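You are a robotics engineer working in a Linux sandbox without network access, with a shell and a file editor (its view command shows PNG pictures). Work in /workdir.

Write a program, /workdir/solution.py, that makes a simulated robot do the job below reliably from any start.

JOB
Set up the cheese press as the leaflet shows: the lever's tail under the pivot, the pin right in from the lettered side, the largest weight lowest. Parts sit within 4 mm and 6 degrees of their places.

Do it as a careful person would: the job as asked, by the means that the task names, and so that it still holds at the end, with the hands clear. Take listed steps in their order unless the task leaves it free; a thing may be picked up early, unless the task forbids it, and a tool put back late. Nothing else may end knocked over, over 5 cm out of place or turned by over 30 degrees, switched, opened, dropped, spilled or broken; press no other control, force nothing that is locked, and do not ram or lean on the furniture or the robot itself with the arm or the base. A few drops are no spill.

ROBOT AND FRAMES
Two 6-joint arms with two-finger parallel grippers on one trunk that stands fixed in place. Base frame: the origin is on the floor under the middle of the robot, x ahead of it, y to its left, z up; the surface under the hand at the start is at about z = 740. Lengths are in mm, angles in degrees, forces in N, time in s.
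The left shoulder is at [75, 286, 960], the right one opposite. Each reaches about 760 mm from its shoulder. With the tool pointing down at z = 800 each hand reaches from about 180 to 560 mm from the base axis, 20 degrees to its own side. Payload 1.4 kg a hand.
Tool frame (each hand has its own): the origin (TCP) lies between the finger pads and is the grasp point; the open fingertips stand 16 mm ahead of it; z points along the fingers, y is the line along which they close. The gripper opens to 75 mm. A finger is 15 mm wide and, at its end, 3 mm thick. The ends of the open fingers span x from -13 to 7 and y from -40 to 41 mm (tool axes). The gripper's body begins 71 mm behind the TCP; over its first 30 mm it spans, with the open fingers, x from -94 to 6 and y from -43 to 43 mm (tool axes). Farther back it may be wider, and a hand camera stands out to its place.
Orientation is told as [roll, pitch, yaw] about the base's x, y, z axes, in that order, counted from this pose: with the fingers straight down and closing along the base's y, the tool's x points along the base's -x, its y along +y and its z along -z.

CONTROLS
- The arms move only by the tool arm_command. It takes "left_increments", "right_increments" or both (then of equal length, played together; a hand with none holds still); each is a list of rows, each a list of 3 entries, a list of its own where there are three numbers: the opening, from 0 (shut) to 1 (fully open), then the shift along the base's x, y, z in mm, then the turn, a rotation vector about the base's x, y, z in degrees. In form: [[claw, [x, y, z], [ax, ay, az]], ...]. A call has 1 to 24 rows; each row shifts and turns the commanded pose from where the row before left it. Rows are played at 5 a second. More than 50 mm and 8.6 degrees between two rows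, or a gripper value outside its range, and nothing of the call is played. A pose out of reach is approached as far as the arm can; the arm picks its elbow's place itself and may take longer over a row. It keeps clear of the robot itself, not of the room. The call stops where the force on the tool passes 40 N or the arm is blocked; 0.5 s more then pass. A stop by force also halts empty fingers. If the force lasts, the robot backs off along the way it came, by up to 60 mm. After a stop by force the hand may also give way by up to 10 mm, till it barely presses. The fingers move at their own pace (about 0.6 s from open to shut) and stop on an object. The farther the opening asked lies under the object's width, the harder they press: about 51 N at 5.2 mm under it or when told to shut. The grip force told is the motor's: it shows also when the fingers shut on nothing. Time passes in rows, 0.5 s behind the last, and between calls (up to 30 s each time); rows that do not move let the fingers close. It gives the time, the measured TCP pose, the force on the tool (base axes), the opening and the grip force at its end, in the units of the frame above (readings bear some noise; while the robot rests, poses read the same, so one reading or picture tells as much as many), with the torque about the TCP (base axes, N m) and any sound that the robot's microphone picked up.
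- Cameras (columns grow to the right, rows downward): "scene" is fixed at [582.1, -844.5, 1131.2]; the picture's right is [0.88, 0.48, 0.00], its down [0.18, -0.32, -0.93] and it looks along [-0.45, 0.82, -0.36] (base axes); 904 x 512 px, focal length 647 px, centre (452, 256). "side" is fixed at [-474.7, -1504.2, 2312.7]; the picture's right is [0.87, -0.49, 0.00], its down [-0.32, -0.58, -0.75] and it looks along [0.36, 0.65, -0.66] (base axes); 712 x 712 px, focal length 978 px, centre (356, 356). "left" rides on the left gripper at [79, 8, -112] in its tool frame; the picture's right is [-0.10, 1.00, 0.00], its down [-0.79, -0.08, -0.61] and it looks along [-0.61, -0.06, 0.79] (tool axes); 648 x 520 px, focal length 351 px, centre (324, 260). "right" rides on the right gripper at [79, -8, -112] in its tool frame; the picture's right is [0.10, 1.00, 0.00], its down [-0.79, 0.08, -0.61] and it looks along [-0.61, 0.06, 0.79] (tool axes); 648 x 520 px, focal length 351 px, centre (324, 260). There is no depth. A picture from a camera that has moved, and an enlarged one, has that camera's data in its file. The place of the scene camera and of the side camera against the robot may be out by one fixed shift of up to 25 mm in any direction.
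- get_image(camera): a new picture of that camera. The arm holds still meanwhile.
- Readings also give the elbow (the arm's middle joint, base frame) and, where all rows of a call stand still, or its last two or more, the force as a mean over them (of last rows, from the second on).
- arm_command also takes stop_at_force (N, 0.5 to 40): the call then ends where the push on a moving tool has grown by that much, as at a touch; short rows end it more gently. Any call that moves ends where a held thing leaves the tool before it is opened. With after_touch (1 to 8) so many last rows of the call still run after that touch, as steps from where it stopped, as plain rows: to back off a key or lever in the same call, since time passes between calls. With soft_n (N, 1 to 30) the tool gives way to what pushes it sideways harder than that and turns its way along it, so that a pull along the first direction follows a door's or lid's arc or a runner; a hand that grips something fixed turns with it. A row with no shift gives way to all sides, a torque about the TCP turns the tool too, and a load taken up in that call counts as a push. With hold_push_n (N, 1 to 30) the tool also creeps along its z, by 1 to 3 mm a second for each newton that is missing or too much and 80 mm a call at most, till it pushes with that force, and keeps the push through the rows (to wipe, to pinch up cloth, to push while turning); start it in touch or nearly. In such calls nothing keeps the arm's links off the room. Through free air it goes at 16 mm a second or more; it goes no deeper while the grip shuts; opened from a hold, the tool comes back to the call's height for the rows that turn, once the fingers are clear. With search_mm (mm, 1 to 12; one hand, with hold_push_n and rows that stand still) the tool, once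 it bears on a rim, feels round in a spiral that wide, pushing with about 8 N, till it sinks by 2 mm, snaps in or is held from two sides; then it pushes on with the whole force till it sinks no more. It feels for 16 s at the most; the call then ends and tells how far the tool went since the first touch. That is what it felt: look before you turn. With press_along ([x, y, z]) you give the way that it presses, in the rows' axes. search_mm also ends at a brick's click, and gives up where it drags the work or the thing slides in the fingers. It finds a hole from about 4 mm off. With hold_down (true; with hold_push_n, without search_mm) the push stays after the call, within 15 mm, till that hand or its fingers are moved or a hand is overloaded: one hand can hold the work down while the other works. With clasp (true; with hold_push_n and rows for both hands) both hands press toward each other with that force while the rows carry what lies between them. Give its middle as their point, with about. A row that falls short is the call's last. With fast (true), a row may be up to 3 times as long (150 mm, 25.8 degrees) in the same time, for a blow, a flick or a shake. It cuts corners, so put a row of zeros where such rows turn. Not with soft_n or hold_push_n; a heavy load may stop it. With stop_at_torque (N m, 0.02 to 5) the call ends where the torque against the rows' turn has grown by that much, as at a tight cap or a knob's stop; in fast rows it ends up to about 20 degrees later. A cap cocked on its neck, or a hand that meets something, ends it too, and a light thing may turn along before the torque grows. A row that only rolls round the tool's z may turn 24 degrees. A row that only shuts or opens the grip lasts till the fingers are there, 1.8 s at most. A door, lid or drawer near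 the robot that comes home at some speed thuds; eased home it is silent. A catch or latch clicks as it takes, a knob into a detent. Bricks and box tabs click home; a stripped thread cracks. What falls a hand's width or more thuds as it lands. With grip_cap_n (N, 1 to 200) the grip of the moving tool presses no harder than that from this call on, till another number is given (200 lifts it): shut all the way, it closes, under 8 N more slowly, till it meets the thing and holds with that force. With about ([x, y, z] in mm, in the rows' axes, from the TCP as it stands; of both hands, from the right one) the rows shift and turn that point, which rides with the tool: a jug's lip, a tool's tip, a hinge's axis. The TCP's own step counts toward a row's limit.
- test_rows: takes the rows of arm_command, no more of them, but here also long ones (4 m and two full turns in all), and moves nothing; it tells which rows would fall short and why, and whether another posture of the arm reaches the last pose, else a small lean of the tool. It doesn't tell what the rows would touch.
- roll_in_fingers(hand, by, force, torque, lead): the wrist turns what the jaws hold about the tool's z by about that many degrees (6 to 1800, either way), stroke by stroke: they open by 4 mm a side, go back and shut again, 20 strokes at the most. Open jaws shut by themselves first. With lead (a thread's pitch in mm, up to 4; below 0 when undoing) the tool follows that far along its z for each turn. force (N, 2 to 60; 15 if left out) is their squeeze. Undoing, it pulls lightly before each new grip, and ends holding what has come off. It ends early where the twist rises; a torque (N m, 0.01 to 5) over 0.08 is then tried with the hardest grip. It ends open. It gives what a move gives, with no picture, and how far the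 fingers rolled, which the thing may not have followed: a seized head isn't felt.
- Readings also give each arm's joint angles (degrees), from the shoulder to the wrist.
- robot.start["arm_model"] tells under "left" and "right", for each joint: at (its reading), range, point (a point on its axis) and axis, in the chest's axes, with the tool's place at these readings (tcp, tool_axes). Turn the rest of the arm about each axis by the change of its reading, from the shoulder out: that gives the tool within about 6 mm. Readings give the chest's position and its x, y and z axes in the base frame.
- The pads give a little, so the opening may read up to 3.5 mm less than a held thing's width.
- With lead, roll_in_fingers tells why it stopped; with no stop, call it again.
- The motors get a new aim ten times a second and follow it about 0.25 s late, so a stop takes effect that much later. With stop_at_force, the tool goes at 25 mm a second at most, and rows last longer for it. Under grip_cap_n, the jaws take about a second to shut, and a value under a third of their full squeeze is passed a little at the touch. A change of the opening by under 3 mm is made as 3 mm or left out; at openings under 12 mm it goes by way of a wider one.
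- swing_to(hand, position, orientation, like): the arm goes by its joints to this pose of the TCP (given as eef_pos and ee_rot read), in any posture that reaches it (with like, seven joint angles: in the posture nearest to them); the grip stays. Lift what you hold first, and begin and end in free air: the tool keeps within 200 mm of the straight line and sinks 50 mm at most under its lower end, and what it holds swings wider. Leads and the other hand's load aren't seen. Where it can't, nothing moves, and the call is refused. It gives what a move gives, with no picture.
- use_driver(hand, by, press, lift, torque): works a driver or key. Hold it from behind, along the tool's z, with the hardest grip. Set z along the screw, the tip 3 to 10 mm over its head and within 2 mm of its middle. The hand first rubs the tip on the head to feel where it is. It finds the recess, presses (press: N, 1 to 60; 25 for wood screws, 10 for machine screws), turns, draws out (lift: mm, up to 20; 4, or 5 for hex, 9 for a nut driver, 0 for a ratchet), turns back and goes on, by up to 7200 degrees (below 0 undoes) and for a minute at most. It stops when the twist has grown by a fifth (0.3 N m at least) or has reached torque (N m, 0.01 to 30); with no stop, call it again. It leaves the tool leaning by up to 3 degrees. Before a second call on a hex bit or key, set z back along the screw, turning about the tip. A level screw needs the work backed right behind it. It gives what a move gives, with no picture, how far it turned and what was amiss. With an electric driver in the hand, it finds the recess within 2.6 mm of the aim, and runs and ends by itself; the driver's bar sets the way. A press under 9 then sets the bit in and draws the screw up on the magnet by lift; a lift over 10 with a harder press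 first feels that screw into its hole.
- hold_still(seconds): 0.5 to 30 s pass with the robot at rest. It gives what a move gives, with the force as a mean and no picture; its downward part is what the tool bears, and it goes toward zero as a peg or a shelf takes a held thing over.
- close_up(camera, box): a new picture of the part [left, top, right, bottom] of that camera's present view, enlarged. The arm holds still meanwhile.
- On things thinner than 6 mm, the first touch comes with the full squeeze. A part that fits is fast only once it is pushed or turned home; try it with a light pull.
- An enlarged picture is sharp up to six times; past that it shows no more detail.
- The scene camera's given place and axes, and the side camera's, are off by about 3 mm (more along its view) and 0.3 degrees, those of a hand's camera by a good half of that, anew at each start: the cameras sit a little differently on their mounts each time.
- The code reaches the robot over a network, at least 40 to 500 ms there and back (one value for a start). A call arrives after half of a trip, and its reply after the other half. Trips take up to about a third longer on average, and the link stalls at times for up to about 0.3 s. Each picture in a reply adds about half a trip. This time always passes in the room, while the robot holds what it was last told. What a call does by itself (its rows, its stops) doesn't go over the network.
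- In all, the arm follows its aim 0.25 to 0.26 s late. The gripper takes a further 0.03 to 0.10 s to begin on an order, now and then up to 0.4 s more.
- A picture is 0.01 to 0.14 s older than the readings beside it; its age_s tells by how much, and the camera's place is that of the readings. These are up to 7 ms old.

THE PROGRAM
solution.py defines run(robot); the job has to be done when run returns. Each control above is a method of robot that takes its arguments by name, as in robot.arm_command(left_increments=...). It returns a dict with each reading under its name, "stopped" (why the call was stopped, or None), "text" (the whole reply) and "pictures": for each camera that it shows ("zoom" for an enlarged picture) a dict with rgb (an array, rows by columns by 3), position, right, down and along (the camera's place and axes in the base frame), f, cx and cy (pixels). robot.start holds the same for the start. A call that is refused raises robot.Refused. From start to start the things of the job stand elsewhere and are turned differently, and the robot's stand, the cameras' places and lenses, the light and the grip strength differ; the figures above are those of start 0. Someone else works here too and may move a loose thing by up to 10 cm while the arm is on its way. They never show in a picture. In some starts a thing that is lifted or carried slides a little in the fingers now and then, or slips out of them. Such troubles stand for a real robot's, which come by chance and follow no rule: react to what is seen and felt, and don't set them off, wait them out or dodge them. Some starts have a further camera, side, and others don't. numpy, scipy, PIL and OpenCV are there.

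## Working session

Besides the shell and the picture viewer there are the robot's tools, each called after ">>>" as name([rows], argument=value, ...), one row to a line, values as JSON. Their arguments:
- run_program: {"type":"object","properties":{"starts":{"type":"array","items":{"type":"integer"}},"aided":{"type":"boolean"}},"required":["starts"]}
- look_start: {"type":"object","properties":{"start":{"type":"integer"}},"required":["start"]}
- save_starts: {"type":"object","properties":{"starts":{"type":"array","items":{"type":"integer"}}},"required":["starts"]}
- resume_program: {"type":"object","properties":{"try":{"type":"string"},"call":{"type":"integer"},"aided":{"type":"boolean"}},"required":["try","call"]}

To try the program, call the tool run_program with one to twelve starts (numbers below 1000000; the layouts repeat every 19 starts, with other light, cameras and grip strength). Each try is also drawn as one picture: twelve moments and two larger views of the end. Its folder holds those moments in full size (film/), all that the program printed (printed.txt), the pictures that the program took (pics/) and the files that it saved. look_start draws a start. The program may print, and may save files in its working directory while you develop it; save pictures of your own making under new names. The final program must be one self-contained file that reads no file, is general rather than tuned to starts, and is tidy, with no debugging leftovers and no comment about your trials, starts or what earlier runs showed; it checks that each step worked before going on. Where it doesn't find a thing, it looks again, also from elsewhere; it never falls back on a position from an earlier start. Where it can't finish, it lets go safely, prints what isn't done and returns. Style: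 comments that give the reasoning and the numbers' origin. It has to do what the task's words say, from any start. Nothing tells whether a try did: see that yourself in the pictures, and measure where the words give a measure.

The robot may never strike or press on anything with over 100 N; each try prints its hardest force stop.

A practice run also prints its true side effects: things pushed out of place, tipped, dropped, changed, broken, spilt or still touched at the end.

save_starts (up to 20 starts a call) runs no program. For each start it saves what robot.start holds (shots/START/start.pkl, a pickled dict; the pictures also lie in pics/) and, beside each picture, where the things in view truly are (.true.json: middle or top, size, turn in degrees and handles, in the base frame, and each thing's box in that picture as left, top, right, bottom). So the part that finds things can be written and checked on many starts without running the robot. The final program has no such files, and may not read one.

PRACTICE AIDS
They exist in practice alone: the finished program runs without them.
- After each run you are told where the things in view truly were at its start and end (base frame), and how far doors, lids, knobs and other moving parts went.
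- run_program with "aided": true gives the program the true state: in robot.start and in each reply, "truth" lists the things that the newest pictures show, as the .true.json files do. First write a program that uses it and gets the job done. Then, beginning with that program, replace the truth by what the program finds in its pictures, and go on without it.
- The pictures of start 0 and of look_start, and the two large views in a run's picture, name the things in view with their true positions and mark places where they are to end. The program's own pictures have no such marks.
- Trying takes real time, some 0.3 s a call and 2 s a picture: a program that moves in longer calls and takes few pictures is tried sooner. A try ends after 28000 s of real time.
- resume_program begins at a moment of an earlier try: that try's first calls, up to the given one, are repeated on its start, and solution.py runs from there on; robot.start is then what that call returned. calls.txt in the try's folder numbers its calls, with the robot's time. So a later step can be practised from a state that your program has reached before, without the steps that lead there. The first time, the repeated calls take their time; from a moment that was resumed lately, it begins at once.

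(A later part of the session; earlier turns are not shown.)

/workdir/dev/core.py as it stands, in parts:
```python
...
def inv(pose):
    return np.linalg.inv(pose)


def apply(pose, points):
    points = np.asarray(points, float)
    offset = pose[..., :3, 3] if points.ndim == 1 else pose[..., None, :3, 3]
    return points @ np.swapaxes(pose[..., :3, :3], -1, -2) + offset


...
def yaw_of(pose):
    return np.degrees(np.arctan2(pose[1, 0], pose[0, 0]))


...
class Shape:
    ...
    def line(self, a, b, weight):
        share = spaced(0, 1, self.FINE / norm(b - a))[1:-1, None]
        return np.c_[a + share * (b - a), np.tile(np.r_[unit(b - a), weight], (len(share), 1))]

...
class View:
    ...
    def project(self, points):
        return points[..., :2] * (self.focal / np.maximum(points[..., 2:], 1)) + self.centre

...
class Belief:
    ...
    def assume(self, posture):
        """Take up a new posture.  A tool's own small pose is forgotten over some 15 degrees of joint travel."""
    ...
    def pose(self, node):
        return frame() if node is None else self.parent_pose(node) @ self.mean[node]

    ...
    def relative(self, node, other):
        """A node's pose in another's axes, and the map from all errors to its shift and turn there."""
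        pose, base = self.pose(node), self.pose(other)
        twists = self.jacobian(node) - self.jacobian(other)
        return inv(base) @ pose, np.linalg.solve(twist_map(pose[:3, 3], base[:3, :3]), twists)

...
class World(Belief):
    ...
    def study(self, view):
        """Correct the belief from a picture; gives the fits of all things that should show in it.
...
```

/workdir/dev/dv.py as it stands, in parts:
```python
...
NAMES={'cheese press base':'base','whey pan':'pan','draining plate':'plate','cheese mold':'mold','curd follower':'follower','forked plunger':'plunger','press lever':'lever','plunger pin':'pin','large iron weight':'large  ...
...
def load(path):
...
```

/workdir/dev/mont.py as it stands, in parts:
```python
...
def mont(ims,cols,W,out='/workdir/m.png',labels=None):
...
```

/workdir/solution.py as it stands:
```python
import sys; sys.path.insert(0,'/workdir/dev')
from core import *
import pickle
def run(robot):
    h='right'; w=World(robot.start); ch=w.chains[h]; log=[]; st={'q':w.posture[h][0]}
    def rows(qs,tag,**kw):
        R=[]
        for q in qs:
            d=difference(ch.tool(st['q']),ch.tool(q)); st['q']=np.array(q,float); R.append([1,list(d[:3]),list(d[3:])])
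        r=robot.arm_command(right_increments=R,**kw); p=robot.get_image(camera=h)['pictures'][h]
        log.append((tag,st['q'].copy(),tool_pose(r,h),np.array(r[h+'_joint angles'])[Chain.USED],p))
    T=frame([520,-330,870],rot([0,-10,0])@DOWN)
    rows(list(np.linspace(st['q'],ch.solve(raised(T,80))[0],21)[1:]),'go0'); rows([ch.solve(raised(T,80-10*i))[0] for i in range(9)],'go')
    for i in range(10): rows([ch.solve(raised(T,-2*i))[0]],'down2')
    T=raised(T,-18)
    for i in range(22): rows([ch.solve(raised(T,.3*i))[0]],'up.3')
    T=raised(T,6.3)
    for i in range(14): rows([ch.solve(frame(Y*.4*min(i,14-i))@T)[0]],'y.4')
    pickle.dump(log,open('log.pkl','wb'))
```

```bash
cd /workdir; cat src/d_view.py src/e_belief.py
```

```text
# ---------------------------------------------------------------------------------------- pictures

def thinned(rows, count):
    """At most so many rows, evenly chosen."""
    return rows[np.linspace(0, len(rows) - 1, min(count, len(rows))).astype(int)]


def hidden(points, eye, solids):
    """Which points the solids (shape, pose, margin) hide from the eye."""
    result = np.zeros(len(points), bool)
    for shape, pose, margin in solids:
        middle, rays = apply(pose, shape.middle) - eye, unit(points - eye)
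        near = ~result & (norm(np.cross(rays, middle)) < shape.radius + margin)
        if near.any():
            into = inv(pose)
            result[near] = shape.hides(apply(into, points[near]), apply(into, eye), margin)
    return result


class View:
    """A picture, with the posture that the arms had when it was taken.  Points are in camera axes."""
    FAINT = 1.5     # a slope of so many Lab units a pixel counts as half an edge; grain stays under 1

    def __init__(self, camera, picture, posture):
        self.camera, self.posture = camera + ' camera', posture
        self.focal, self.centre = picture['f'], np.array([picture['cx'], picture['cy']]) - 0.5
        self.lab = cv2.cvtColor(picture['rgb'].astype(np.float32) / 255, cv2.COLOR_RGB2Lab)
        self.size = np.array(self.lab.shape[1::-1])
        self.cache = {}

    def project(self, points):
        return points[..., :2] * (self.focal / np.maximum(points[..., 2:], 1)) + self.centre

    def shows(self, points):
        pixels = self.project(points)
        return (points[..., 2] > 30) & ((pixels > 3) & (pixels < self.size - 4)).all(-1)

    @staticmethod
    def read(image, pixels, border=cv2.BORDER_CONSTANT):
        """The image's values at rows of pixels."""
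        pixels = pixels.astype(np.float32)
        return np.concatenate([cv2.remap(image, pixels[i:i + 30000], None, cv2.INTER_LINEAR, borderMode=border)
                               for i in range(0, len(pixels), 30000)])

    def smooth(self, blur):
        """The picture blurred, with hue counting for more than shade."""
        return cv2.GaussianBlur(self.lab * np.float32([1, 1.5, 1.5]), (0, 0), blur)

    def field(self, blur):
        """Edge direction as cosine and sine of its double angle, of length 1 at a clear edge."""
        level = round(2 * np.log2(max(blur, 1)))
        if level not in self.cache:
            blur = 2 ** (level / 2)
            image = self.smooth(0.6 * blur)
            u, v = cv2.Sobel(image, -1, 1, 0) / 8, cv2.Sobel(image, -1, 0, 1) / 8
            power = (u * u + v * v).sum(2, keepdims=True) + self.FAINT ** 2 * min(1, 2.5 / blur) ** 2
            field = np.dstack([(u * u - v * v).sum(2), (2 * u * v).sum(2)]) / power
            self.cache[level] = cv2.GaussianBlur(field, (0, 0), 0.5 * blur)
        return self.cache[level]

    def colour(self, name):
        """1 where the picture has the thing's colour."""
        if COLOURS[name] not in self.cache:
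            low, high = np.transpose(COLOURS[name])
            lab = cv2.GaussianBlur(self.lab, (0, 0), 1)
            self.cache[COLOURS[name]] = ((lab >= low) & (lab <= high)).all(2).astype(np.float32)
        return self.cache[COLOURS[name]]

    def edge_near(self, pixels, normals, reach):
        """Offset along each normal of the nearest clear edge, and its clearness from 0 to 1."""
        blur = max(0.7, round(reach / 4, 1))
        if ('smooth', blur) not in self.cache:
            self.cache['smooth', blur] = self.smooth(blur)
        steps = np.linspace(-reach, reach, 21)
        along, across = normals[:, None, ::-1] * [blur, -blur], normals[:, None] * blur
        line = pixels[:, None] + steps[:, None] * normals[:, None]
        rise = sum(sign * self.read(self.cache['smooth', blur], line + sign * across + k * along, cv2.BORDER_REPLICATE)
                   for sign in (1, -1) for k in (-2, 0, 2))
        rise = norm(rise) / 3
        before, at, after = rise[:, :-2], rise[:, 1:-1], rise[:, 2:]
        clear = ((at >= before) & (at > after)) * at ** 2 / (at ** 2 + (4 * self.FAINT) ** 2)
        best = np.arange(len(at)), (clear * np.exp(-2 * (steps[1:-1] / reach) ** 2)).argmax(1)
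        vertex = 0.5 * (before - after)[best] / np.minimum((before - 2 * at + after)[best], -1e-6)
        return steps[1:-1][best[1]] + reach / 10 * vertex.clip(-1, 1), clear[best]


class Outline:
    """The edges and the skin of a shape that a picture shows, at a pose in camera axes."""

    def __init__(self, view, shape, pose, solids=(), count=400):
        edges = shape.edges_from(inv(pose)[:3, 3])
        points, tangents = apply(pose, edges[:, :3]), edges[:, 3:6] @ pose[:3, :3].T
        strides = view.project(points + shape.FINE * tangents) - view.project(points)
        length = np.cumsum(norm(strides) * view.shows(points))
        self.spacing = max(3.0, length[-1] / count)
        keep = np.flatnonzero(np.diff(length // self.spacing, prepend=0))
        eye, itself = np.zeros(3), (shape, pose, -0.3)
        keep = keep[~hidden(points[keep], eye, [itself, *solids])]
        self.points, self.weights = points[keep], edges[keep, 6]
        self.normals = unit(strides[keep, ::-1] * [-1, 1])
        self.doubled = np.c_[self.normals[:, 0] ** 2 - self.normals[:, 1] ** 2, 2 * self.normals.prod(1)]
        self.length = self.spacing * self.weights.sum()     # in pixels
        skin = apply(pose, thinned(shape.paint, count // 2))
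        skin = skin[~hidden(skin, eye, [itself])]
        self.skin = skin[view.shows(skin) & ~hidden(skin, eye, solids)]
        self.share = len(self.skin) / max(len(skin), 1)     # so much of the shape is in plain view
        self.view, self.origin = view, pose[:3, 3]

    def slopes(self, points):
        """How the pixels of points move with a shift and a turn of the shape: (n, 2, 6)."""
        x, y, z = points.T
        pinhole = np.moveaxis([[1 / z, 0 * z, -x / z ** 2], [0 * z, 1 / z, -y / z ** 2]], 2, 0) * self.view.focal
        return np.dstack([pinhole, np.radians(np.cross((points - self.origin)[:, None], pinhole))])

    def normal_slopes(self):
        return np.einsum('ni,nij->nj', self.normals, self.slopes(self.points))

    def edge_score(self, pixels, blur):
        """From -1 to 1: how well the edges, put at each row of pixels, lie along those of the picture."""
        weighted = (self.doubled * self.weights[:, None]).ravel() / self.weights.sum()
        return self.view.read(self.view.field(blur), pixels).reshape(len(pixels), -1) @ weighted


class Fit:
    """A thing's pose in camera axes, fitted to a picture from a guess with a covariance."""
    LEAST = 40      # pixels of edge that a fit needs

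    def __init__(self, view, name, guess, cov, solids):
        self.view, self.name, self.solids = view, name, solids
        self.pose, self.quality = guess, 0.0
        self.shape = solids_shape(name, view)
        if self.search(cov) and self.refine(guess, np.linalg.inv(cov)):
            self.judge()

    def trace(self, count):
        self.outline = Outline(self.view, self.shape, self.pose, self.solids, count)
        self.length, self.share = self.outline.length, self.outline.share
        return self.length > self.LEAST

    def search(self, cov):
        """Try poses at random, then ever closer round the best ones in an ever sharper picture."""
        if not self.trace(300):
            return False
        view, outline, random = self.view, self.outline, np.random.default_rng(0)
        root = np.linalg.cholesky(cov)
        _, spreads, axes = np.linalg.svd(outline.normal_slopes() @ root, full_matrices=False)
        spreads, root = spreads / np.sqrt(len(outline.points)), root @ axes.T
        skin = thinned(outline.skin, 30)
        points = np.vstack([outline.points, skin])
        pixels, slopes = view.project(points), (outline.slopes(points) @ root).reshape(-1, len(spreads))
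        blur, n = np.clip(spreads[0] / 2.5, 1.4, 8), len(outline.points)
        tries = 1.4 * random.normal(size=(int(np.clip(150 * np.prod(1 + spreads / blur), 400, 5000)), len(spreads)))
        for blur in np.maximum(blur / 1.6 ** np.arange(2 + int(np.log(blur / 1.4) / np.log(1.6))), 1.4):
            moved = pixels + (tries @ slopes.T).reshape(len(tries), -1, 2)
            score = outline.edge_score(moved[:, :n], blur) - 0.004 * (tries ** 2).sum(1)
            if len(skin):
                score += 0.2 * view.read(view.colour(self.name), moved[:, n:]).mean(1)
            best = tries[np.argsort(-score)[:25]]
            jitter = random.normal(size=(24, *best.shape)) * np.minimum(0.6, 0.5 * blur / (spreads + 1e-9))
            tries = np.vstack([best, *(best + jitter)])
        self.pose = nudged(self.pose, root @ best[0])
        return True

    def refine(self, guess, stiffness):
        """Pull the outline onto the nearest edges; keep the equations for the filter."""
        for reach in (4, 3, 2.5, 2.5):
            if not self.trace(500):
                return False
            outline = self.outline
            # Edges are found to half a pixel, and the models are true to 0.25 mm.
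            noise = np.hypot(0.5, 0.25 * self.view.focal / np.median(outline.points[:, 2]))
            reach *= max(1, noise / 0.8)
            offsets, clear = self.view.edge_near(self.view.project(outline.points), outline.normals, reach)
            weights = outline.weights * clear / (1 + (2.5 * offsets / reach) ** 2) ** 2
            # Neighbours along an edge err alike, so all points together count as 40 at the most.
            weights = np.sqrt(weights / (1 + weights.sum() / 40))[:, None] / noise
            rows = np.linalg.qr(weights * np.c_[outline.normal_slopes(), offsets], mode='r')
            self.slopes, self.offsets, self.at = rows[:6, :6], rows[:6, 6], self.pose
            pull = self.slopes.T @ self.offsets - stiffness @ difference(guess, self.pose)
            self.pose = nudged(self.pose, np.linalg.solve(self.slopes.T @ self.slopes + stiffness, pull))
        self.met = clear * np.exp(-(offsets / (2 * noise)) ** 2)
        return True

    def judge(self):
        view, outline = self.view, self.outline
        self.edges = np.average(self.met, weights=outline.weights)
        self.aligned = outline.edge_score(view.project(outline.points)[None], 1.4)[0]
        self.colour = view.read(view.colour(self.name), view.project(outline.skin)[None]).mean() if len(outline.skin) > 4 else 0.5
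        self.quality = (self.edges + self.aligned) / 2 * min(1, 0.6 + self.colour)


def solids_shape(name, view):
    return hand_shape(view.posture[name][1]) if name in HANDS else SHAPES[name]


# ------------------------------------------------------------------------------------------ belief

def tool_pose(reading, hand):
    turn = Rotation.from_euler('xyz', reading[hand + '_ee_rot'], degrees=True).as_matrix()
    return frame(reading[hand + '_eef_pos'], turn @ DOWN)


def camera_pose(picture):
    return frame(picture['position'], np.transpose([picture['right'], picture['down'], picture['along']]))


def spread(shift, turn):
    """Covariance of a pose from the standard deviations (one or three) of its shift and its turn."""
    return np.diag(np.r_[np.ones(3) * shift, np.ones(3) * turn] ** 2)


class Belief:
    """A Kalman filter over a tree of poses: things, tools and cameras, each given against its parent.

    A tool hangs on its arm's root by the joint readings, which are off by an offset and by a sag that
    grows with the load's lever.  What these two do not explain is the tool's own small pose.
    """
    WOBBLE = spread(1.0, 0.25)  # what was left when such a model was fitted to pictures of the kit
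    GATE = 45.0                 # chi-square of up to six values; past it a measurement is no mere noise

    def __init__(self, start):
        self.chest = frame(start['chest position'], np.transpose(start['chest axes']))
        self.chains = {hand: Chain(start['arm_model'][hand], self.chest) for hand in HANDS}
        self.posture = self.posture_of(start)
        self.mean, self.parent, self.slot, self.cov = {}, {}, {}, np.zeros((0, 0))
        # Spreads follow the task's figures for the cameras and the readings.
        self.set('scene camera', camera_pose(start['pictures']['scene']), spread(15, 0.3))
        for hand, side in zip(HANDS, (1, -1)):
            self.set(hand + ' root', frame(), spread(6, 0.3))
            self.set(hand + ' offsets', np.zeros(6), spread(1.2, 3))
            self.set(hand + ' sag', np.zeros(6), spread(0.5, 0.5))
            self.set(hand, frame(), self.WOBBLE)
            mount = inv(tool_pose(start, hand)) @ camera_pose(start['pictures'][hand])
            self.set(hand + ' camera', mount, spread(1.8, 0.25), hand)
            # The tool's place is read about right in the middle of the work, whatever the offsets are.
            middle = frame([400, 300 * side, 880], DOWN)
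            twists = self.jacobian(hand, self.chains[hand].solve(middle)[0])
            moves = twists[:3] + np.cross(twists[3:].T, middle[:3, 3]).T
            root = self.slot[hand + ' root'][:3]
            moves[:, root] = 0
            self.transform(root, np.eye(len(self.cov))[root] - moves)

    def posture_of(self, reading):
        """Joint angles and opening of each arm; the pose is read more finely than the joints are."""
        return {hand: (self.chains[hand].solve(tool_pose(reading, hand))[0], reading[hand + '_opening'])
                for hand in HANDS}

    def assume(self, posture):
        """Take up a new posture.  A tool's own small pose is forgotten over some 15 degrees of joint travel."""
        for hand in HANDS:
            kept = np.exp(-np.abs(posture[hand][0] - self.posture[hand][0]).max() / 15)
            self.mean[hand] = between(frame(), self.mean[hand], kept)
            self.transform(self.slot[hand], kept * np.eye(len(self.cov))[self.slot[hand]])
            self.loosen(hand, (1 - kept ** 2) * self.WOBBLE)
        self.posture = posture

    def set(self, node, mean, cov, parent=None):
        """Enter a node anew, unrelated to the others."""
        if node not in self.slot:
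            self.slot[node] = len(self.cov) + np.arange(6)
            self.cov = block_diag(self.cov, cov)
        self.cov[self.slot[node]] = self.cov[:, self.slot[node]] = 0
        self.mean[node], self.parent[node] = mean, parent
        self.loosen(node, cov)

    def loosen(self, node, cov):
        self.cov[np.ix_(self.slot[node], self.slot[node])] += cov

    def transform(self, slots, rows):
        """Make these errors linear functions of all errors."""
        self.cov[slots] = rows @ self.cov
        self.cov[:, slots] = self.cov @ rows.T

    def copy(self):
        twin = copy.copy(self)
        twin.mean, twin.parent, twin.slot, twin.cov = dict(self.mean), dict(self.parent), dict(self.slot), self.cov.copy()
        return twin

    def things(self):
        return [name for name in self.mean if name in SHAPES]

    def levers(self, hand, joints):
        """The lever of a load at the tool about each joint, in units of 400 mm."""
        points, axes = self.chains[hand].lines(joints)
        return (np.cross(self.chains[hand].tool(joints)[..., None, :3, 3] - points, -Z) * axes).sum(-1) / 400

    def bent(self, hand, joints):
        """The true joint angles for these readings."""
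        return joints + self.mean[hand + ' offsets'] + self.mean[hand + ' sag'] * self.levers(hand, joints)

    def flange(self, hand, joints=None):
        joints = self.posture[hand][0] if joints is None else joints
        return self.mean[hand + ' root'] @ self.chains[hand].tool(self.bent(hand, joints))

    def joints_for(self, hand, poses):
        """The joint readings at which the tool truly has these poses, and the reach to spare."""
        true, spare = self.chains[hand].solve(inv(self.mean[hand + ' root']) @ poses @ inv(self.mean[hand]))
        joints = true - self.mean[hand + ' offsets']
        return joints + true - self.bent(hand, joints), spare

    def parent_pose(self, node):
        return self.flange(node) if node in HANDS else self.pose(self.parent[node])

    def pose(self, node):
        return frame() if node is None else self.parent_pose(node) @ self.mean[node]

    def jacobian(self, node, joints=None):
        """Maps the errors of all nodes to this node's twist about the origin."""
        if node is None:
            return np.zeros((6, len(self.cov)))
        if node in HANDS:
            joints = self.posture[node][0] if joints is None else joints
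            parent, root = self.flange(node, joints), self.mean[node + ' root']
            points, axes = self.chains[node].lines(self.bent(node, joints))
            points, axes = apply(root, points), np.radians(axes @ root[:3, :3].T)
            twists = self.jacobian(node + ' root')
            twists[:, self.slot[node + ' offsets']] = np.c_[np.cross(points, axes), axes].T
            twists[:, self.slot[node + ' sag']] = twists[:, self.slot[node + ' offsets']] * self.levers(node, joints)
        else:
            parent, twists = self.parent_pose(node), self.jacobian(self.parent[node])
        twists[:, self.slot[node]] = twist_map(apply(parent, self.mean[node][:3, 3]), parent[:3, :3])
        return twists

    def relative(self, node, other):
        """A node's pose in another's axes, and the map from all errors to its shift and turn there."""
        pose, base = self.pose(node), self.pose(other)
        twists = self.jacobian(node) - self.jacobian(other)
        return inv(base) @ pose, np.linalg.solve(twist_map(pose[:3, 3], base[:3, :3]), twists)

    def attach(self, node, parent):
        """From now on the node moves with this parent."""
        self.mean[node], rows = self.relative(node, parent)
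        self.parent[node] = parent
        self.transform(self.slot[node], rows)

    def update(self, node, other, at, slopes, offsets, noise):
        """Take in: slopes @ (the node's pose in the other's axes, less `at`) = offsets.  False if unlikely."""
        before = self.mean
        for rounds in range(3):
            pose, rows = self.relative(node, other)
            rows = slopes @ rows
            miss = offsets - slopes @ difference(at, pose) + (rows @ step if rounds else 0)
            weight = np.linalg.inv(rows @ self.cov @ rows.T + noise)
            gain = self.cov @ rows.T @ weight
            step = gain @ miss
            self.mean = {key: (nudged if mean.ndim == 2 else np.add)(mean, step[self.slot[key]])
                         for key, mean in before.items()}
        self.surprise = miss @ weight @ miss
        if self.surprise > self.GATE:
            self.mean = before
            return False
        self.cov = self.cov - gain @ rows @ self.cov
        self.cov = (self.cov + self.cov.T) / 2
        return True

    def observe(self, fit):
        """Take in a fit.  Its edges share errors of light and model, which more edges do not lessen."""
        distance = norm(fit.at[:3, 3])
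        sight = unit(fit.at[:3, 3])
        floor = spread(0.1 + 0.2 * distance / fit.view.focal, np.degrees(0.25 / fit.shape.radius))
        floor[:3, :3] += np.outer(sight, sight) * (0.2 * distance / fit.shape.radius) ** 2
        noise = np.eye(6) + fit.slopes @ floor @ fit.slopes.T
        return self.update(fit.name, fit.view.camera, fit.at, fit.slopes, fit.offsets, noise)

    def constrain(self, node, other, pose, shift, turn):
        """Take in that the node has this pose in the other's axes, within these standard deviations."""
        return self.update(node, other, pose, np.eye(6), np.zeros(6), spread(shift, turn))
```

```bash
cd /workdir; cat src/f_world.py; cat dev/dv.py dev/t15.py dev/explore.py build.py dev/mont.py
```

```text
# ------------------------------------------------------------------------------- finding and tracking

class World(Belief):
    """Finds the things in pictures and follows them."""
    GOOD = 0.5      # true fits mostly have a quality over 0.6, chance fits under 0.4

    def solids(self, view, skip):
        """All that may stand in the way, in camera axes."""
        camera = inv(self.pose(view.camera))
        solids = [(SHAPES[name], camera @ self.pose(name), 0.5) for name in self.things() if name != skip]
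        for hand in HANDS:
            joints, opening = self.posture[hand]
            solids.append((Balls(self.chains[hand].balls(joints)), camera, 5))
            if hand != skip:
                solids.append((hand_shape(opening), camera @ self.pose(hand), 2 if hand in view.camera else 8))
        return solids + [(TRUNK, camera @ self.chest, 5)]

    def fit(self, view, name):
        pose, rows = self.relative(name, view.camera)
        cov = rows @ self.cov @ rows.T + spread(0.5, 0.4)
        return Fit(view, name, pose, cov, self.solids(view, name))

    def study(self, view):
        """Correct the belief from a picture; gives the fits of all things that should show in it.

        The plainest things go first: they correct the camera and so narrow the search for the rest.
        """
        self.assume(view.posture)
        camera = inv(self.pose(view.camera))
        lengths = {name: Outline(view, SHAPES[name], camera @ self.pose(name), self.solids(view, name), 60).length
                   for name in self.things()}
        names = [name for name in sorted(lengths, key=lengths.get, reverse=True) if lengths[name] > Fit.LEAST]
        fits = {}
        for name in names + names:
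            if name not in fits or not fits[name].taken and any(fit.taken for fit in fits.values()):
                fits[name] = fit = self.fit(view, name)
                fit.taken = fit.quality > self.GOOD and self.observe(fit)
        return fits

    def floor(self, points, skip=None):
        """Height of what lies under these points: table, parts board or the press's board."""
        heights = np.full(points.shape[:-1], TABLE)
        for name, (x0, x1, y, z) in FLOORS.items():
            if name in self.mean and name != skip:
                local = apply(inv(self.pose(name)), points)
                heights[(local[..., 0] > x0) & (local[..., 0] < x1) & (abs(local[..., 1]) < y)] = TABLE + z
        return heights

    def candidates(self, view, name, rests, low, high):
        """Sweep the thing over a part of the table; gives the few poses that the picture supports best."""
        shape, camera, solids = SHAPES[name], inv(self.pose(view.camera)), self.solids(view, name)
        step = np.clip(shape.radius / 11, 2.5, 10)
        places = np.stack(np.meshgrid(*(spaced(a, b, step) for a, b in zip(low, high)), TABLE), -1).reshape(-1, 3)
        if name not in (*FLOORS, 'leaflet'):
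            places[:, 2] = self.floor(places)
        free = np.zeros(len(places), bool)
        for offset in circle(0.6 * shape.radius, apply(rests[0], shape.middle)[2], shape.radius):
            probes = apply(camera, places + offset)
            untried = ~free & view.shows(probes)
            free[untried] = ~hidden(probes[untried], np.zeros(3), solids)
        places, found = places[free], []
        if not len(places):
            return [], step
        origins, cells = apply(camera, places), places[:, :2] // max(120, 1.5 * shape.radius) @ [1, 100]
        for rest in rests:
            turned = frame(turn=camera[:3, :3]) @ rest
            skin = origins[:, None] + apply(turned, thinned(shape.paint, 16))
            colour = view.read(view.colour(name), view.project(skin)).mean(1)
            for cell in np.unique(cells[colour > 0.5]):
                chosen = np.flatnonzero((cells == cell) & (colour > 0.5))
                middle = origins[chosen[norm(origins[chosen] - origins[chosen].mean(0)).argmin()]]
                outline = Outline(view, shape, frame(middle) @ turned, count=120)
                if outline.length > Fit.LEAST:
                    pixels = view.project(origins[chosen, None] + outline.points - middle)
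                    scores = outline.edge_score(pixels, 0.7 * step * view.focal / norm(middle))
                    scores = scores * np.sqrt(outline.share) + 0.3 * colour[chosen]
                    found += [(scores[i], frame(places[chosen[i]]) @ rest) for i in np.argsort(-scores)[:3]]
        poses = []
        for _, pose in sorted(found, key=lambda entry: -entry[0])[:60]:
            corners = thinned(shape.skin, 8)
            if all(norm(apply(pose, corners) - apply(other, corners)).mean() > 3 * step for other in poses):
                poses.append(pose)
        return poses[:4], step

    def find(self, name, views, rests, doubt, low=(120, -640), high=(820, 640)):
        """Search the pictures for a thing and enter it where it fits best.

        Doubt is the standard deviation of its height and of its tilt from one of the rests.
        """
        best, merit = None, 0
        for view in views:
            self.assume(view.posture)
            poses, step = self.candidates(view, name, rests, low, high)
            for pose in poses:
                twin = self.copy()
                twin.set(name, pose, spread([100, 100, doubt[0]], [doubt[1], doubt[1], 8]))
                # Where it lies in the picture is known to a step, however far off the camera may be.
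                twin.constrain(name, view.camera, twin.relative(name, view.camera)[0], [step, step, 3 * step], 90)
                fit = twin.fit(view, name)
                if (fit.quality - self.GOOD) * (fit.share - 0.3) > merit and fit.share > 0.3 and twin.observe(fit):
                    best, merit = twin, (fit.quality - self.GOOD) * (fit.share - 0.3)
                    best.found = fit
            if merit > 0.12:
                break
        if best:
            vars(self).update(vars(best))
        return best is not None


def upright_rests(name):
    """The thing on its foot, turned in steps that move its rim by about a search step."""
    period = 0 if name in ROUND else 180 if name in ('plunger', 'left board', 'right board') else 360
    step = np.clip(600 / SHAPES[name].radius, 3, 10)
    return [raised(spin(yaw), 9 * (name == 'pin')) for yaw in spaced(0, period, step)[:-1 if period else None]]


from core import *
import pickle,time,sys
from mont import mont
NAMES={'cheese press base':'base','whey pan':'pan','draining plate':'plate','cheese mold':'mold','curd follower':'follower','forked plunger':'plunger','press lever':'lever','plunger pin':'pin','large iron weight':'large weight','medium iron weight':'medium weight','small iron weight':'small weight','cheese press leaflet':'leaflet'}
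def truths(truth):
    P={}
    for t in truth:
        n=NAMES.get(t['name'])
        if t['name'].endswith('parts board'): n='right board' if t['size'][2]>20 else 'left board'
        if n=='pin': P[n]=frame(t['centre'],[0,0,t['yaw']+90])@frame([-12,0,0])
        elif n=='leaflet': P[n]=frame(t['centre'],[0,0,t['yaw']+90])@frame([-96.5,0,-t['size'][2]/2])
        elif n: P[n]=frame(t['centre'],[0,0,t['yaw']])@frame([{'base':-50,'lever':-49}.get(n,0),0,-t['size'][2]/2])
    return P
def overlay(w,view,rgb,scale=1,names=None,fits=None):
    w=w.copy(); w.assume(view.posture)
    im=cv2.resize(rgb,None,fx=scale,fy=scale,interpolation=cv2.INTER_CUBIC); cam=inv(w.pose(view.camera))
    for n in names or w.things():
        pose=fits[n].pose if fits and n in fits else cam@w.pose(n)
        o=Outline(view,solids_shape(n,view),pose,w.solids(view,n))
        for u in (view.project(o.points)+.5)*scale-.5: cv2.circle(im,(int(u[0]*16),int(u[1]*16)),10,(255,0,0),-1,cv2.LINE_AA,4)
    return im
def load(path):
    L=pickle.load(open(path,'rb')); st=L[0][1]; w=World(st); V=[]; P=truths(st['truth'])
    for e in L:
        if e[0]=='pic':
            v=View(e[1],e[3],w.posture_of(e[4])); v.rgb=e[3]['rgb']; V.append(v)
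    for e in L:
        if e[0]=='pic': P.update(truths(e[5]['truth']))
    S={}
    for c in ('right','left','scene'):
        S[c]=View(c,st['pictures'][c],w.posture_of(st)); S[c].rgb=st['pictures'][c]['rgb']
    return w,V,S,P
from dv import *
verbose=len(sys.argv)==2
def one(s):
  w,V,S,P=load(f'../runs/006_start{s}/log.pkl')
  R,L=V[:4],V[4:8]; out=[]
  def go(n,views,doubt,**k):
    t=time.time(); ok=w.find(n,views,upright_rests(n),doubt,**k)
    if not ok: print(s,n,'NOT FOUND %.1fs'%(time.time()-t)); return
    f=w.found; d=difference(P[n],w.pose(n)) if n in P else np.zeros(6)
    if verbose: print(f'{n:14s} view {V.index(f.view)} q {f.quality:.2f} e {f.edges:.2f} a {f.aligned:.2f} c {f.colour:.2f} len {f.length:.0f} sh {f.outline.share:.2f} chi {w.surprise:.0f} err',d.round(0),'%.1fs'%(time.time()-t))
    return ok
  def study(views,pr=False):
    for v in views:
        t=time.time(); F=w.study(v)
        if pr: print(V.index(v),' '.join(f"{n[:7]}:{f.quality:.2f}{'' if f.taken else '!'}" for n,f in F.items()),'%.1fs'%(time.time()-t))
  t0=time.time()
  for v in V[:8]:
    w.assume(v.posture); h=v.camera.split()[0]; f=w.fit(v,h); ok=f.quality>.5 and w.observe(f)
    if verbose or not ok: print('%.2f'%f.quality,ok,end=' ')
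  for n,v in (('mold',R),('follower',R),('pan',L),('plate',L)): go(n,v,(8,3))
  study(V[:8])
  go('base',R[::-1]+L,(.5,.1)); go('right board',R,(.5,.1),high=(820,0)); go('left board',L,(.5,.1),low=(120,0)); study(V[:8])
  for n in ('large weight','medium weight','small weight','pin','plunger','holder'): go(n,R,(2,2))
  go('lever',L,(2,2))
  study(V,verbose)
  D={n:difference(P[n],w.pose(n)) for n in w.things() if n in P}; m=np.median(list(D.values()),0)*[1,1,0,0,0,0]
  for n,d in D.items():
    d=d-m; d[5]=0 if n in ROUND else (d[5]+90)%180-90 if n in('plunger','left board','right board') else d[5]
    if verbose or np.abs(d[:3]).max()>3 or np.abs(d[3:]).max()>3: out.append(f'{n} {d.round(1)}')
  print(s,'shift',m[:2].round(1),'%.0fs'%(time.time()-t0),'; '.join(out))
  for v in V: v.cache={}
  w.found=None
  pickle.dump((w,V,P,m),open(f'/tmp/w{s}.pkl','wb'))
  if verbose: mont([overlay(w,v,v.rgb) for v in V],3,560)
np.set_printoptions(suppress=True)
for s in sys.argv[1:]: one(s)
import numpy as np, pickle
from scipy.spatial.transform import Rotation as Rot
R0=np.diag([-1.,1,-1])
def rpy(a): return Rot.from_euler('xyz',a,degrees=True).as_matrix()@R0
class X:
    def __init__(s,robot):
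        s.robot=robot; s.r=robot.start; s.log=[]
        s.cmd={h:s.pose(h) for h in('left','right')}
        s.claw={'left':1,'right':1}
    def pose(s,h): return np.array(s.r[h+'_eef_pos'],float),rpy(s.r[h+'_ee_rot'])
    def go(s,h,p,R,claw=None,step=25,settle=1,**kw):
        p0,Ra=s.cmd[h]; p=np.array(p,float)
        if claw is not None: s.claw[h]=claw
        w=Rot.from_matrix(R@Ra.T).as_rotvec(degrees=True)
        n=int(max(1,np.ceil(np.linalg.norm(p-p0)/step),np.ceil(np.linalg.norm(w)/6)))
        rows=[[s.claw[h],list((p-p0)/n),list(w/n)]]*n+[[s.claw[h],[0,0,0],[0,0,0]]]*settle
        while rows:
            s.r=s.robot.arm_command(**{h+'_increments':rows[:24]},**kw); rows=rows[24:]
        s.cmd[h]=(p,R)
        q,Rq=s.pose(h)
        print(h,'t',s.r['t'],'goal',p.round(1),'err',(q-p).round(1),Rot.from_matrix(Rq@R.T).as_rotvec(degrees=True).round(1),'F',s.r[h+'_wrist_force'],s.r['stopped'])
        s.log.append(('go',h,p,R,{k:v for k,v in s.r.items() if k!='pictures'}))
        return s.r
    def pic(s,cam,box=None,name=''):
        r=s.robot.get_image(camera=cam) if box is None else s.robot.close_up(camera=cam,box=[int(b) for b in box])
        p=list(r['pictures'].values())[0]
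        s.log.append(('pic',cam,name,p,{k:v for k,v in s.r.items() if k!='pictures'},{k:v for k,v in r.items() if k!='pictures'}))
        return p
    def zoom(s,cam,P,half):
        c=s.robot.start['pictures'][cam]
        d=np.array(P)-c['position']; z=d@c['along']
        u=c['cx']+c['f']*(d@c['right'])/z; v=c['cy']+c['f']*(d@c['down'])/z
        h=half*c['f']/z; H,W=c['rgb'].shape[:2]
        return s.pic(cam,[max(0,u-h),max(0,v-h),min(W,u+h),min(H,v+h)])
    def save(s): pickle.dump(s.log,open('log.pkl','wb'))
import glob,sys
"""python3 build.py [extra.py ...] : joins src/*.py (and extras) into solution.py and dev/core.py"""
src=''.join(open(f).read() for f in sorted(glob.glob('/workdir/src/*.py')))
open('/workdir/dev/core.py','w').write(src)
open('/workdir/solution.py','w').write((src+''.join('\n\n'+open(f).read() for f in sys.argv[1:])).rstrip()+'\n')
import sys,pickle,cv2,numpy as np
def mont(ims,cols,W,out='/workdir/m.png',labels=None):
    H=max(int(round(i.shape[0]*W/i.shape[1])) for i in ims)
    rows=(len(ims)+cols-1)//cols
    m=np.zeros((rows*H,cols*W,3),np.uint8)
    for k,i in enumerate(ims):
        h=int(round(i.shape[0]*W/i.shape[1]))
        j=cv2.resize(np.ascontiguousarray(i),(W,h),interpolation=cv2.INTER_AREA if W<i.shape[1] else cv2.INTER_CUBIC)
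        if labels: cv2.putText(j,str(labels[k]),(3,14),0,.5,(255,0,255),1,cv2.LINE_AA)
        m[(k//cols)*H:(k//cols)*H+h,(k%cols)*W:(k%cols+1)*W]=j
    cv2.imwrite(out,m[:,:,::-1])
```

View /workdir/start0/pics/000_scene.png

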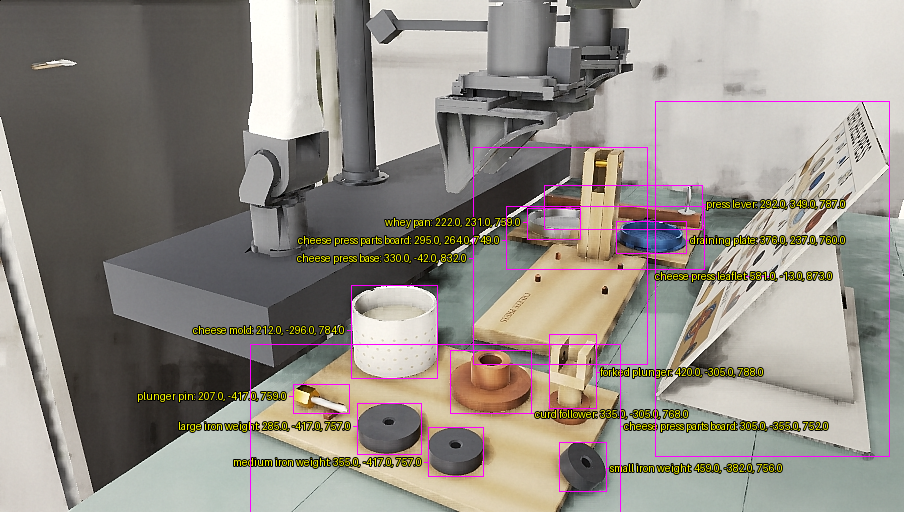

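```bash
cd /workdir; cat show_truth.py; python3 show_truth.py 0 1 3 4 2>&1 | head -80; ls runs shots/0 shots/0/pics; ls /tmp/w*.pkl
```

```text
import json,glob,pickle,sys
for s in map(int,sys.argv[1:]):
    th={}
    for f in glob.glob(f'shots/{s}/pics/*.true.json'):
        for t in json.load(open(f))['things']:
            th[(t['name'],tuple(t.get('centre',t.get('top',[0]))))]=t
    st=pickle.load(open(f'shots/{s}/start.pkl','rb'))
    print('==',s,list(st['pictures']),st['left_eef_pos'],st['right_eef_pos'],st['chest position'])
    out=[]
    for k,t in sorted(th.items()):
        n=t['name'].replace('cheese press ','').replace(' iron weight','')
        out.append(f"{n} {[int(x) for x in t.get('centre',[])]} {[int(x) for x in t.get('size',[])]} y{t.get('yaw')}"+(f" T{t.get('tilt')}" if t.get('tilt') else ''))
    print('; '.join(out).replace(', ',',').replace('.0',''))
== 0 ['scene', 'right', 'left', 'side'] [264.4, 68.8, 984.2] [309.3, -301.4, 982.7] [-0.0, -0.0, 960.1]
blue t-shirt [485,-616,768] [] yNone; cheese mold [212,-296,784] [93,93,68] y-31; base [330,-42,832] [320,150,185] y-87; leaflet [581,-13,873] [420,193,265] y-90; parts board [295,264,749] [220,300,18] y-88; parts board [305,-355,752] [220,300,24] y-90; curd follower [335,-305,768] [84,84,36] y-90; draining plate [376,237,760] [115,115,20] y-88; forked plunger [420,-305,788] [28,34,76] y-90; large [285,-417,757] [58,58,14] y-90; medium [355,-417,757] [48,48,14] y-90; plunger pin [207,-417,759] [18,21,60] y-90 T90; press lever [292,349,787] [292,30,74] y2; small [459,-382,756] [38,38,14] y131 T32; whey pan [222,231,759] [124,124,18] y-88
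== 1 ['scene', 'right', 'left', 'side'] [298.1, 155.2, 983.8] [264.7, -451.5, 982.3] [-0.1, -0.1, 959.9]
blue t-shirt [635,-516,768] [] yNone; cheese mold [338,-193,784] [93,93,68] y87; base [448,54,832] [320,150,185] y-99; parts board [449,356,749] [220,300,18] y-90; parts board [455,-255,752] [220,300,24] y-90; curd follower [485,-205,768] [84,84,36] y-90; draining plate [519,340,760] [115,115,20] y-84; forked plunger [570,-205,788] [28,34,76] y-90; large [435,-317,757] [58,58,14] y-90; medium [505,-317,757] [48,48,14] y-90; plunger pin [357,-317,759] [18,21,60] y-90 T90; press lever [449,441,787] [292,30,74] y0; small [574,-307,757] [38,38,14] y-99; whey pan [374,327,759] [124,124,18] y-90
== 3 ['scene', 'right', 'left', 'side'] [286.2, 421.5, 983.1] [228.4, -497.9, 983.9] [0.0, 0.1, 960.0]
cheese mold [403,-307,784] [93,93,68] y-177; base [491,-71,832] [320,150,185] y-5; parts board [471,246,749] [220,300,18] y-90; parts board [505,-355,752] [220,300,24] y-90; curd follower [535,-305,768] [84,84,36] y-90; draining plate [551,215,760] [115,115,20] y-90; forked plunger [620,-305,788] [28,34,76] y-90; large [485,-417,757] [58,58,14] y-90; medium [555,-417,757] [48,48,14] y-90; plunger pin [407,-417,759] [18,21,60] y-90 T90; press lever [471,331,787] [292,30,74] y0; small [632,-361,757] [38,38,14] y32; whey pan [386,211,759] [124,124,18] y-57
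== 4 ['scene', 'right', 'left', 'side'] [265.2, 72.4, 984.7] [234.8, -488.5, 983.8] [0.2, -0.1, 960.1]
cheese mold [386,-268,784] [93,93,68] y88; base [438,-51,832] [320,150,185] y176; parts board [444,265,749] [220,300,18] y-99; parts board [457,-297,752] [220,300,24] y-90; curd follower [488,-247,768] [84,84,36] y-90; draining plate [519,223,760] [115,115,20] y-99; forked plunger [573,-248,788] [28,34,76] y-90; large [437,-359,757] [58,58,14] y-90; medium [507,-359,757] [48,48,14] y-90; plunger pin [359,-359,759] [18,21,60] y-90 T90; press lever [456,349,787] [292,30,74] y-9; small [567,-360,757] [38,38,14] y-90; whey pan [340,240,759] [124,124,18] y-56
runs:
002_start1
003_start4
004_start14
004_start9
005_start9
006_start0
006_start1
006_start10
006_start11
006_start15
006_start17
006_start18
006_start2
006_start3
006_start5
006_start6
006_start8
007_start12
007_start3
008_start3

shots/0:
pics
start.pkl

shots/0/pics:
000_left.json
000_left.png
000_left.true.json
000_right.json
000_right.png
000_right.true.json
000_scene.json
000_scene.png
000_scene.true.json
000_side.json
000_side.png
000_side.true.json
/tmp/w0.pkl
/tmp/w1.pkl
/tmp/w10.pkl
/tmp/w11.pkl
/tmp/w15.pkl
/tmp/w17.pkl
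/tmp/w18.pkl
/tmp/w2.pkl
/tmp/w3.pkl
/tmp/w5.pkl
/tmp/w6.pkl
/tmp/w8.pkl
```

View /workdir/start0/pics/000_side.png

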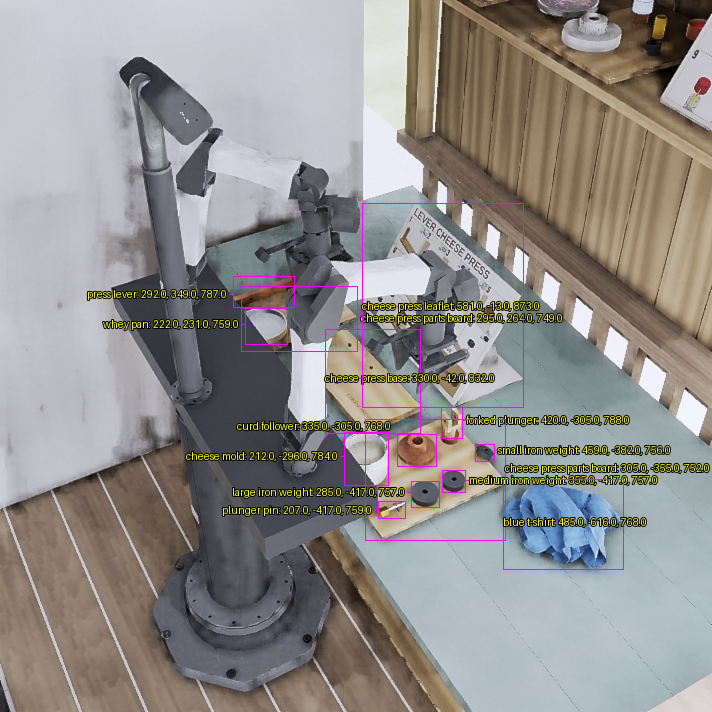

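```bash
cd /workdir; python3 build.py; cd dev; cat > t30.py <<'E'
from dv import *
import json,glob
np.set_printoptions(suppress=True,precision=1)
seen={}
for s in range(19):
    for f in glob.glob(f'../shots/{s}/pics/*.true.json'):
        for t in json.load(open(f))['things']:
            if t['name'] not in NAMES and 'parts board' not in t['name']:
                seen[s,t['name']]=t
for k,t in seen.items(): print(k,t.get('centre'),t.get('size'),t.get('top'))
w,V,P,m=pickle.load(open('/tmp/w1.pkl','rb'))
c=w.chains['left']; print(c.points,c.axes,c.zero,c.wrist,c.home,sep='\n')
mont([V[i].rgb for i in (5,6,1,2)],2,760)
print(json.load(open('../shots/1/pics/000_scene.true.json'))['things'][:2])
E
OMP_NUM_THREADS=1 python3 t30.py
```

```text
(0, 'blue t-shirt') [485.0, -616.0, 768.0] None None
(1, 'blue t-shirt') [635.0, -516.0, 768.0] None None
(5, 'blue t-shirt') [635.0, -466.0, 768.0] None None
(6, 'blue t-shirt') [635.0, -516.0, 768.0] None None
(7, 'blue t-shirt') [535.0, -616.0, 768.0] None None
(8, 'blue t-shirt') [535.0, -616.0, 768.0] None None
(10, 'blue t-shirt') [635.0, -516.0, 768.0] None None
(11, 'blue t-shirt') [585.0, -616.0, 768.0] None None
(13, 'blue t-shirt') [635.0, -516.0, 768.0] None None
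(14, 'blue t-shirt') [585.0, -616.0, 768.0] None None
(18, 'blue t-shirt') [535.0, -466.0, 768.0] None None
[[  59.9  299.9  919. ]
 [  77.6  290.7  959.9]
 [ 116.   270.7 1220.3]
 [ 339.7  154.4 1224.3]
 [ 375.3  135.9 1150.6]
 [ 340.6  154.3 1115. ]]
[[ 0.   0.  -1. ]
 [ 0.5  0.9  0. ]
 [ 0.5  0.9  0. ]
 [ 0.5  0.9  0. ]
 [ 0.9 -0.5  0. ]
 [-0.  -0.   1. ]]
[27.5  9.4 93.5 76.7 90.5 26.9]
[ 340.2  154.2 1150.3]
[[ -1.    0.    0.  298. ]
 [  0.    1.    0.  155.2]
 [ -0.    0.   -1.  983.6]
 [  0.    0.    0.    1. ]]
[{'name': 'cheese press base', 'centre': [448.0, 54.0, 832.0], 'size': [320.0, 150.0, 185.0], 'yaw': -99.0, 'tilt': 0, 'foot_top_z': [740.0, 925.0], 'box': [419, 257, 563, 356]}, {'name': 'whey pan', 'centre': [374.0, 327.0, 759.0], 'size': [124.0, 124.0, 18.0], 'yaw': -90.0, 'tilt': 0, 'foot_top_z': [750.0, 768.0], 'box': [350, 270, 402, 317]}]
```

View /workdir/m.png

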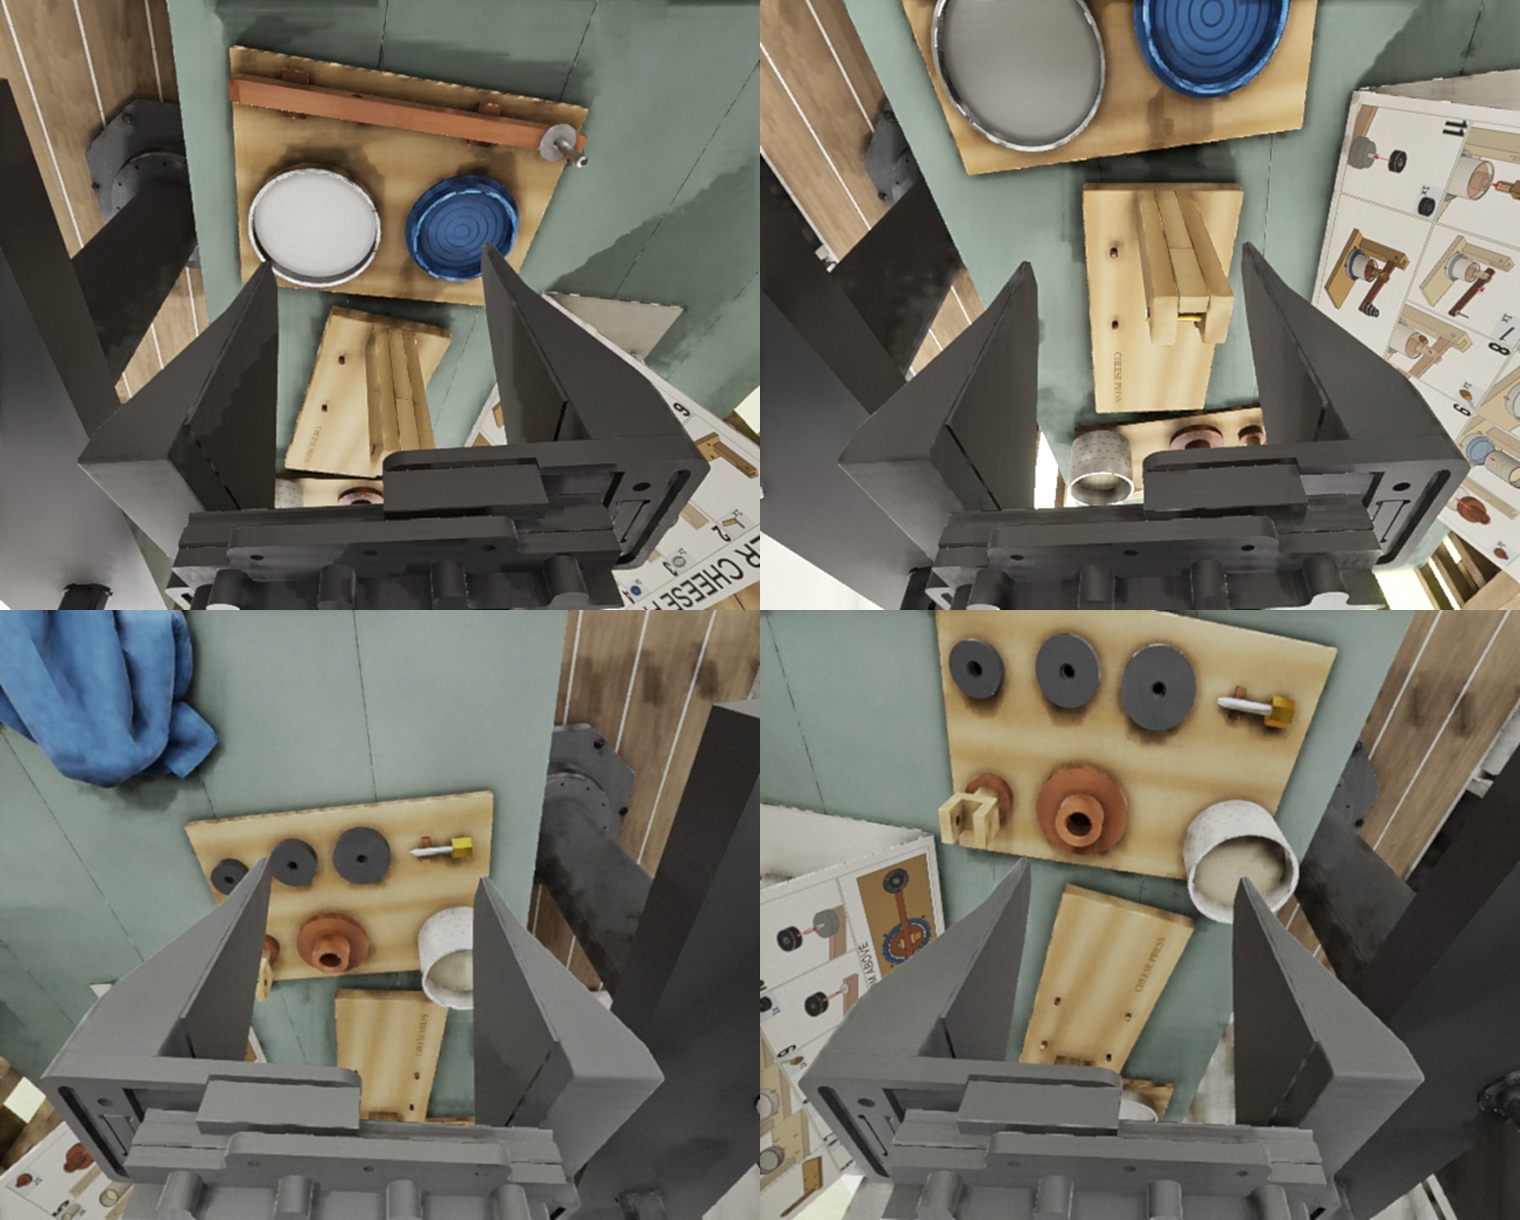

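```bash
cd /workdir/dev; cat > t31.py <<'E'
from dv import *
np.set_printoptions(suppress=True,precision=1)
def ortho(w,v,name,z,x0,x1,y0,y1,k=3):
    w.assume(v.posture); T=inv(w.pose(v.camera))@w.pose(name)
    xs,ys=np.meshgrid(np.arange(x0,x1,1/k),np.arange(y1,y0,-1/k))
    px=v.project(apply(T,np.stack([xs,ys,0*xs+z],-1).reshape(-1,3))).reshape(*xs.shape,2).astype(np.float32)
    im=cv2.remap(v.rgb,px,None,cv2.INTER_CUBIC)
    for x in range(int(np.ceil(x0/20))*20,x1,20): cv2.line(im,((x-x0)*k,0),((x-x0)*k,8),(255,0,0)); cv2.putText(im,str(x),((x-x0)*k-8,20),0,.35,(255,0,0))
    for y in range(int(np.ceil(y0/20))*20,y1,20): cv2.line(im,(0,(y1-y)*k),(8,(y1-y)*k),(255,0,0)); cv2.putText(im,str(y),(10,(y1-y)*k+4),0,.35,(255,0,0))
    return im
ims=[]
for s in (1,6):
    w,V,P,m=pickle.load(open(f'/tmp/w{s}.pkl','rb'))
    for v in (V[5],V[1]): w.study(v)
    print(yaw_of(w.pose('left board')),yaw_of(w.pose('right board')))
    for n,b in (('lever','left board'),('pin','right board'),('holder','right board')):
        print(n,w.relative(n,b)[0][:3,3],yaw_of(w.relative(n,b)[0]))
    w.study(V[5]); ims.append(ortho(w,V[5],'left board',18,20,130,-155,155))
    w.study(V[2]); ims.append(ortho(w,V[2],'right board',15,-120,-10,-155,155))
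mont(ims,4,330)
E
OMP_NUM_THREADS=1 python3 t31.py
```

```text
-0.16226246625899918 90.04410499883028
lever [250.8 202.2   7.3] -0.24333781330904483Traceback (most recent call last):
  File "/workdir/dev/t31.py", line 17, in <module>
    print(n,w.relative(n,b)[0][:3,3],yaw_of(w.relative(n,b)[0]))
            ~~~~~~~~~~^^^^^
  File "/workdir/dev/core.py", line 829, in relative
    pose, base = self.pose(node), self.pose(other)
                 ~~~~~~~~~^^^^^^
  File "/workdir/dev/core.py", line 808, in pose
    return frame() if node is None else self.parent_pose(node) @ self.mean[node]
                                        ~~~~~~~~~~~~~~~~^^^^^^
  File "/workdir/dev/core.py", line 805, in parent_pose
    return self.flange(node) if node in HANDS else self.pose(self.parent[node])
                                                             ~~~~~~~~~~~^^^^^^
KeyError: 'pin'
```

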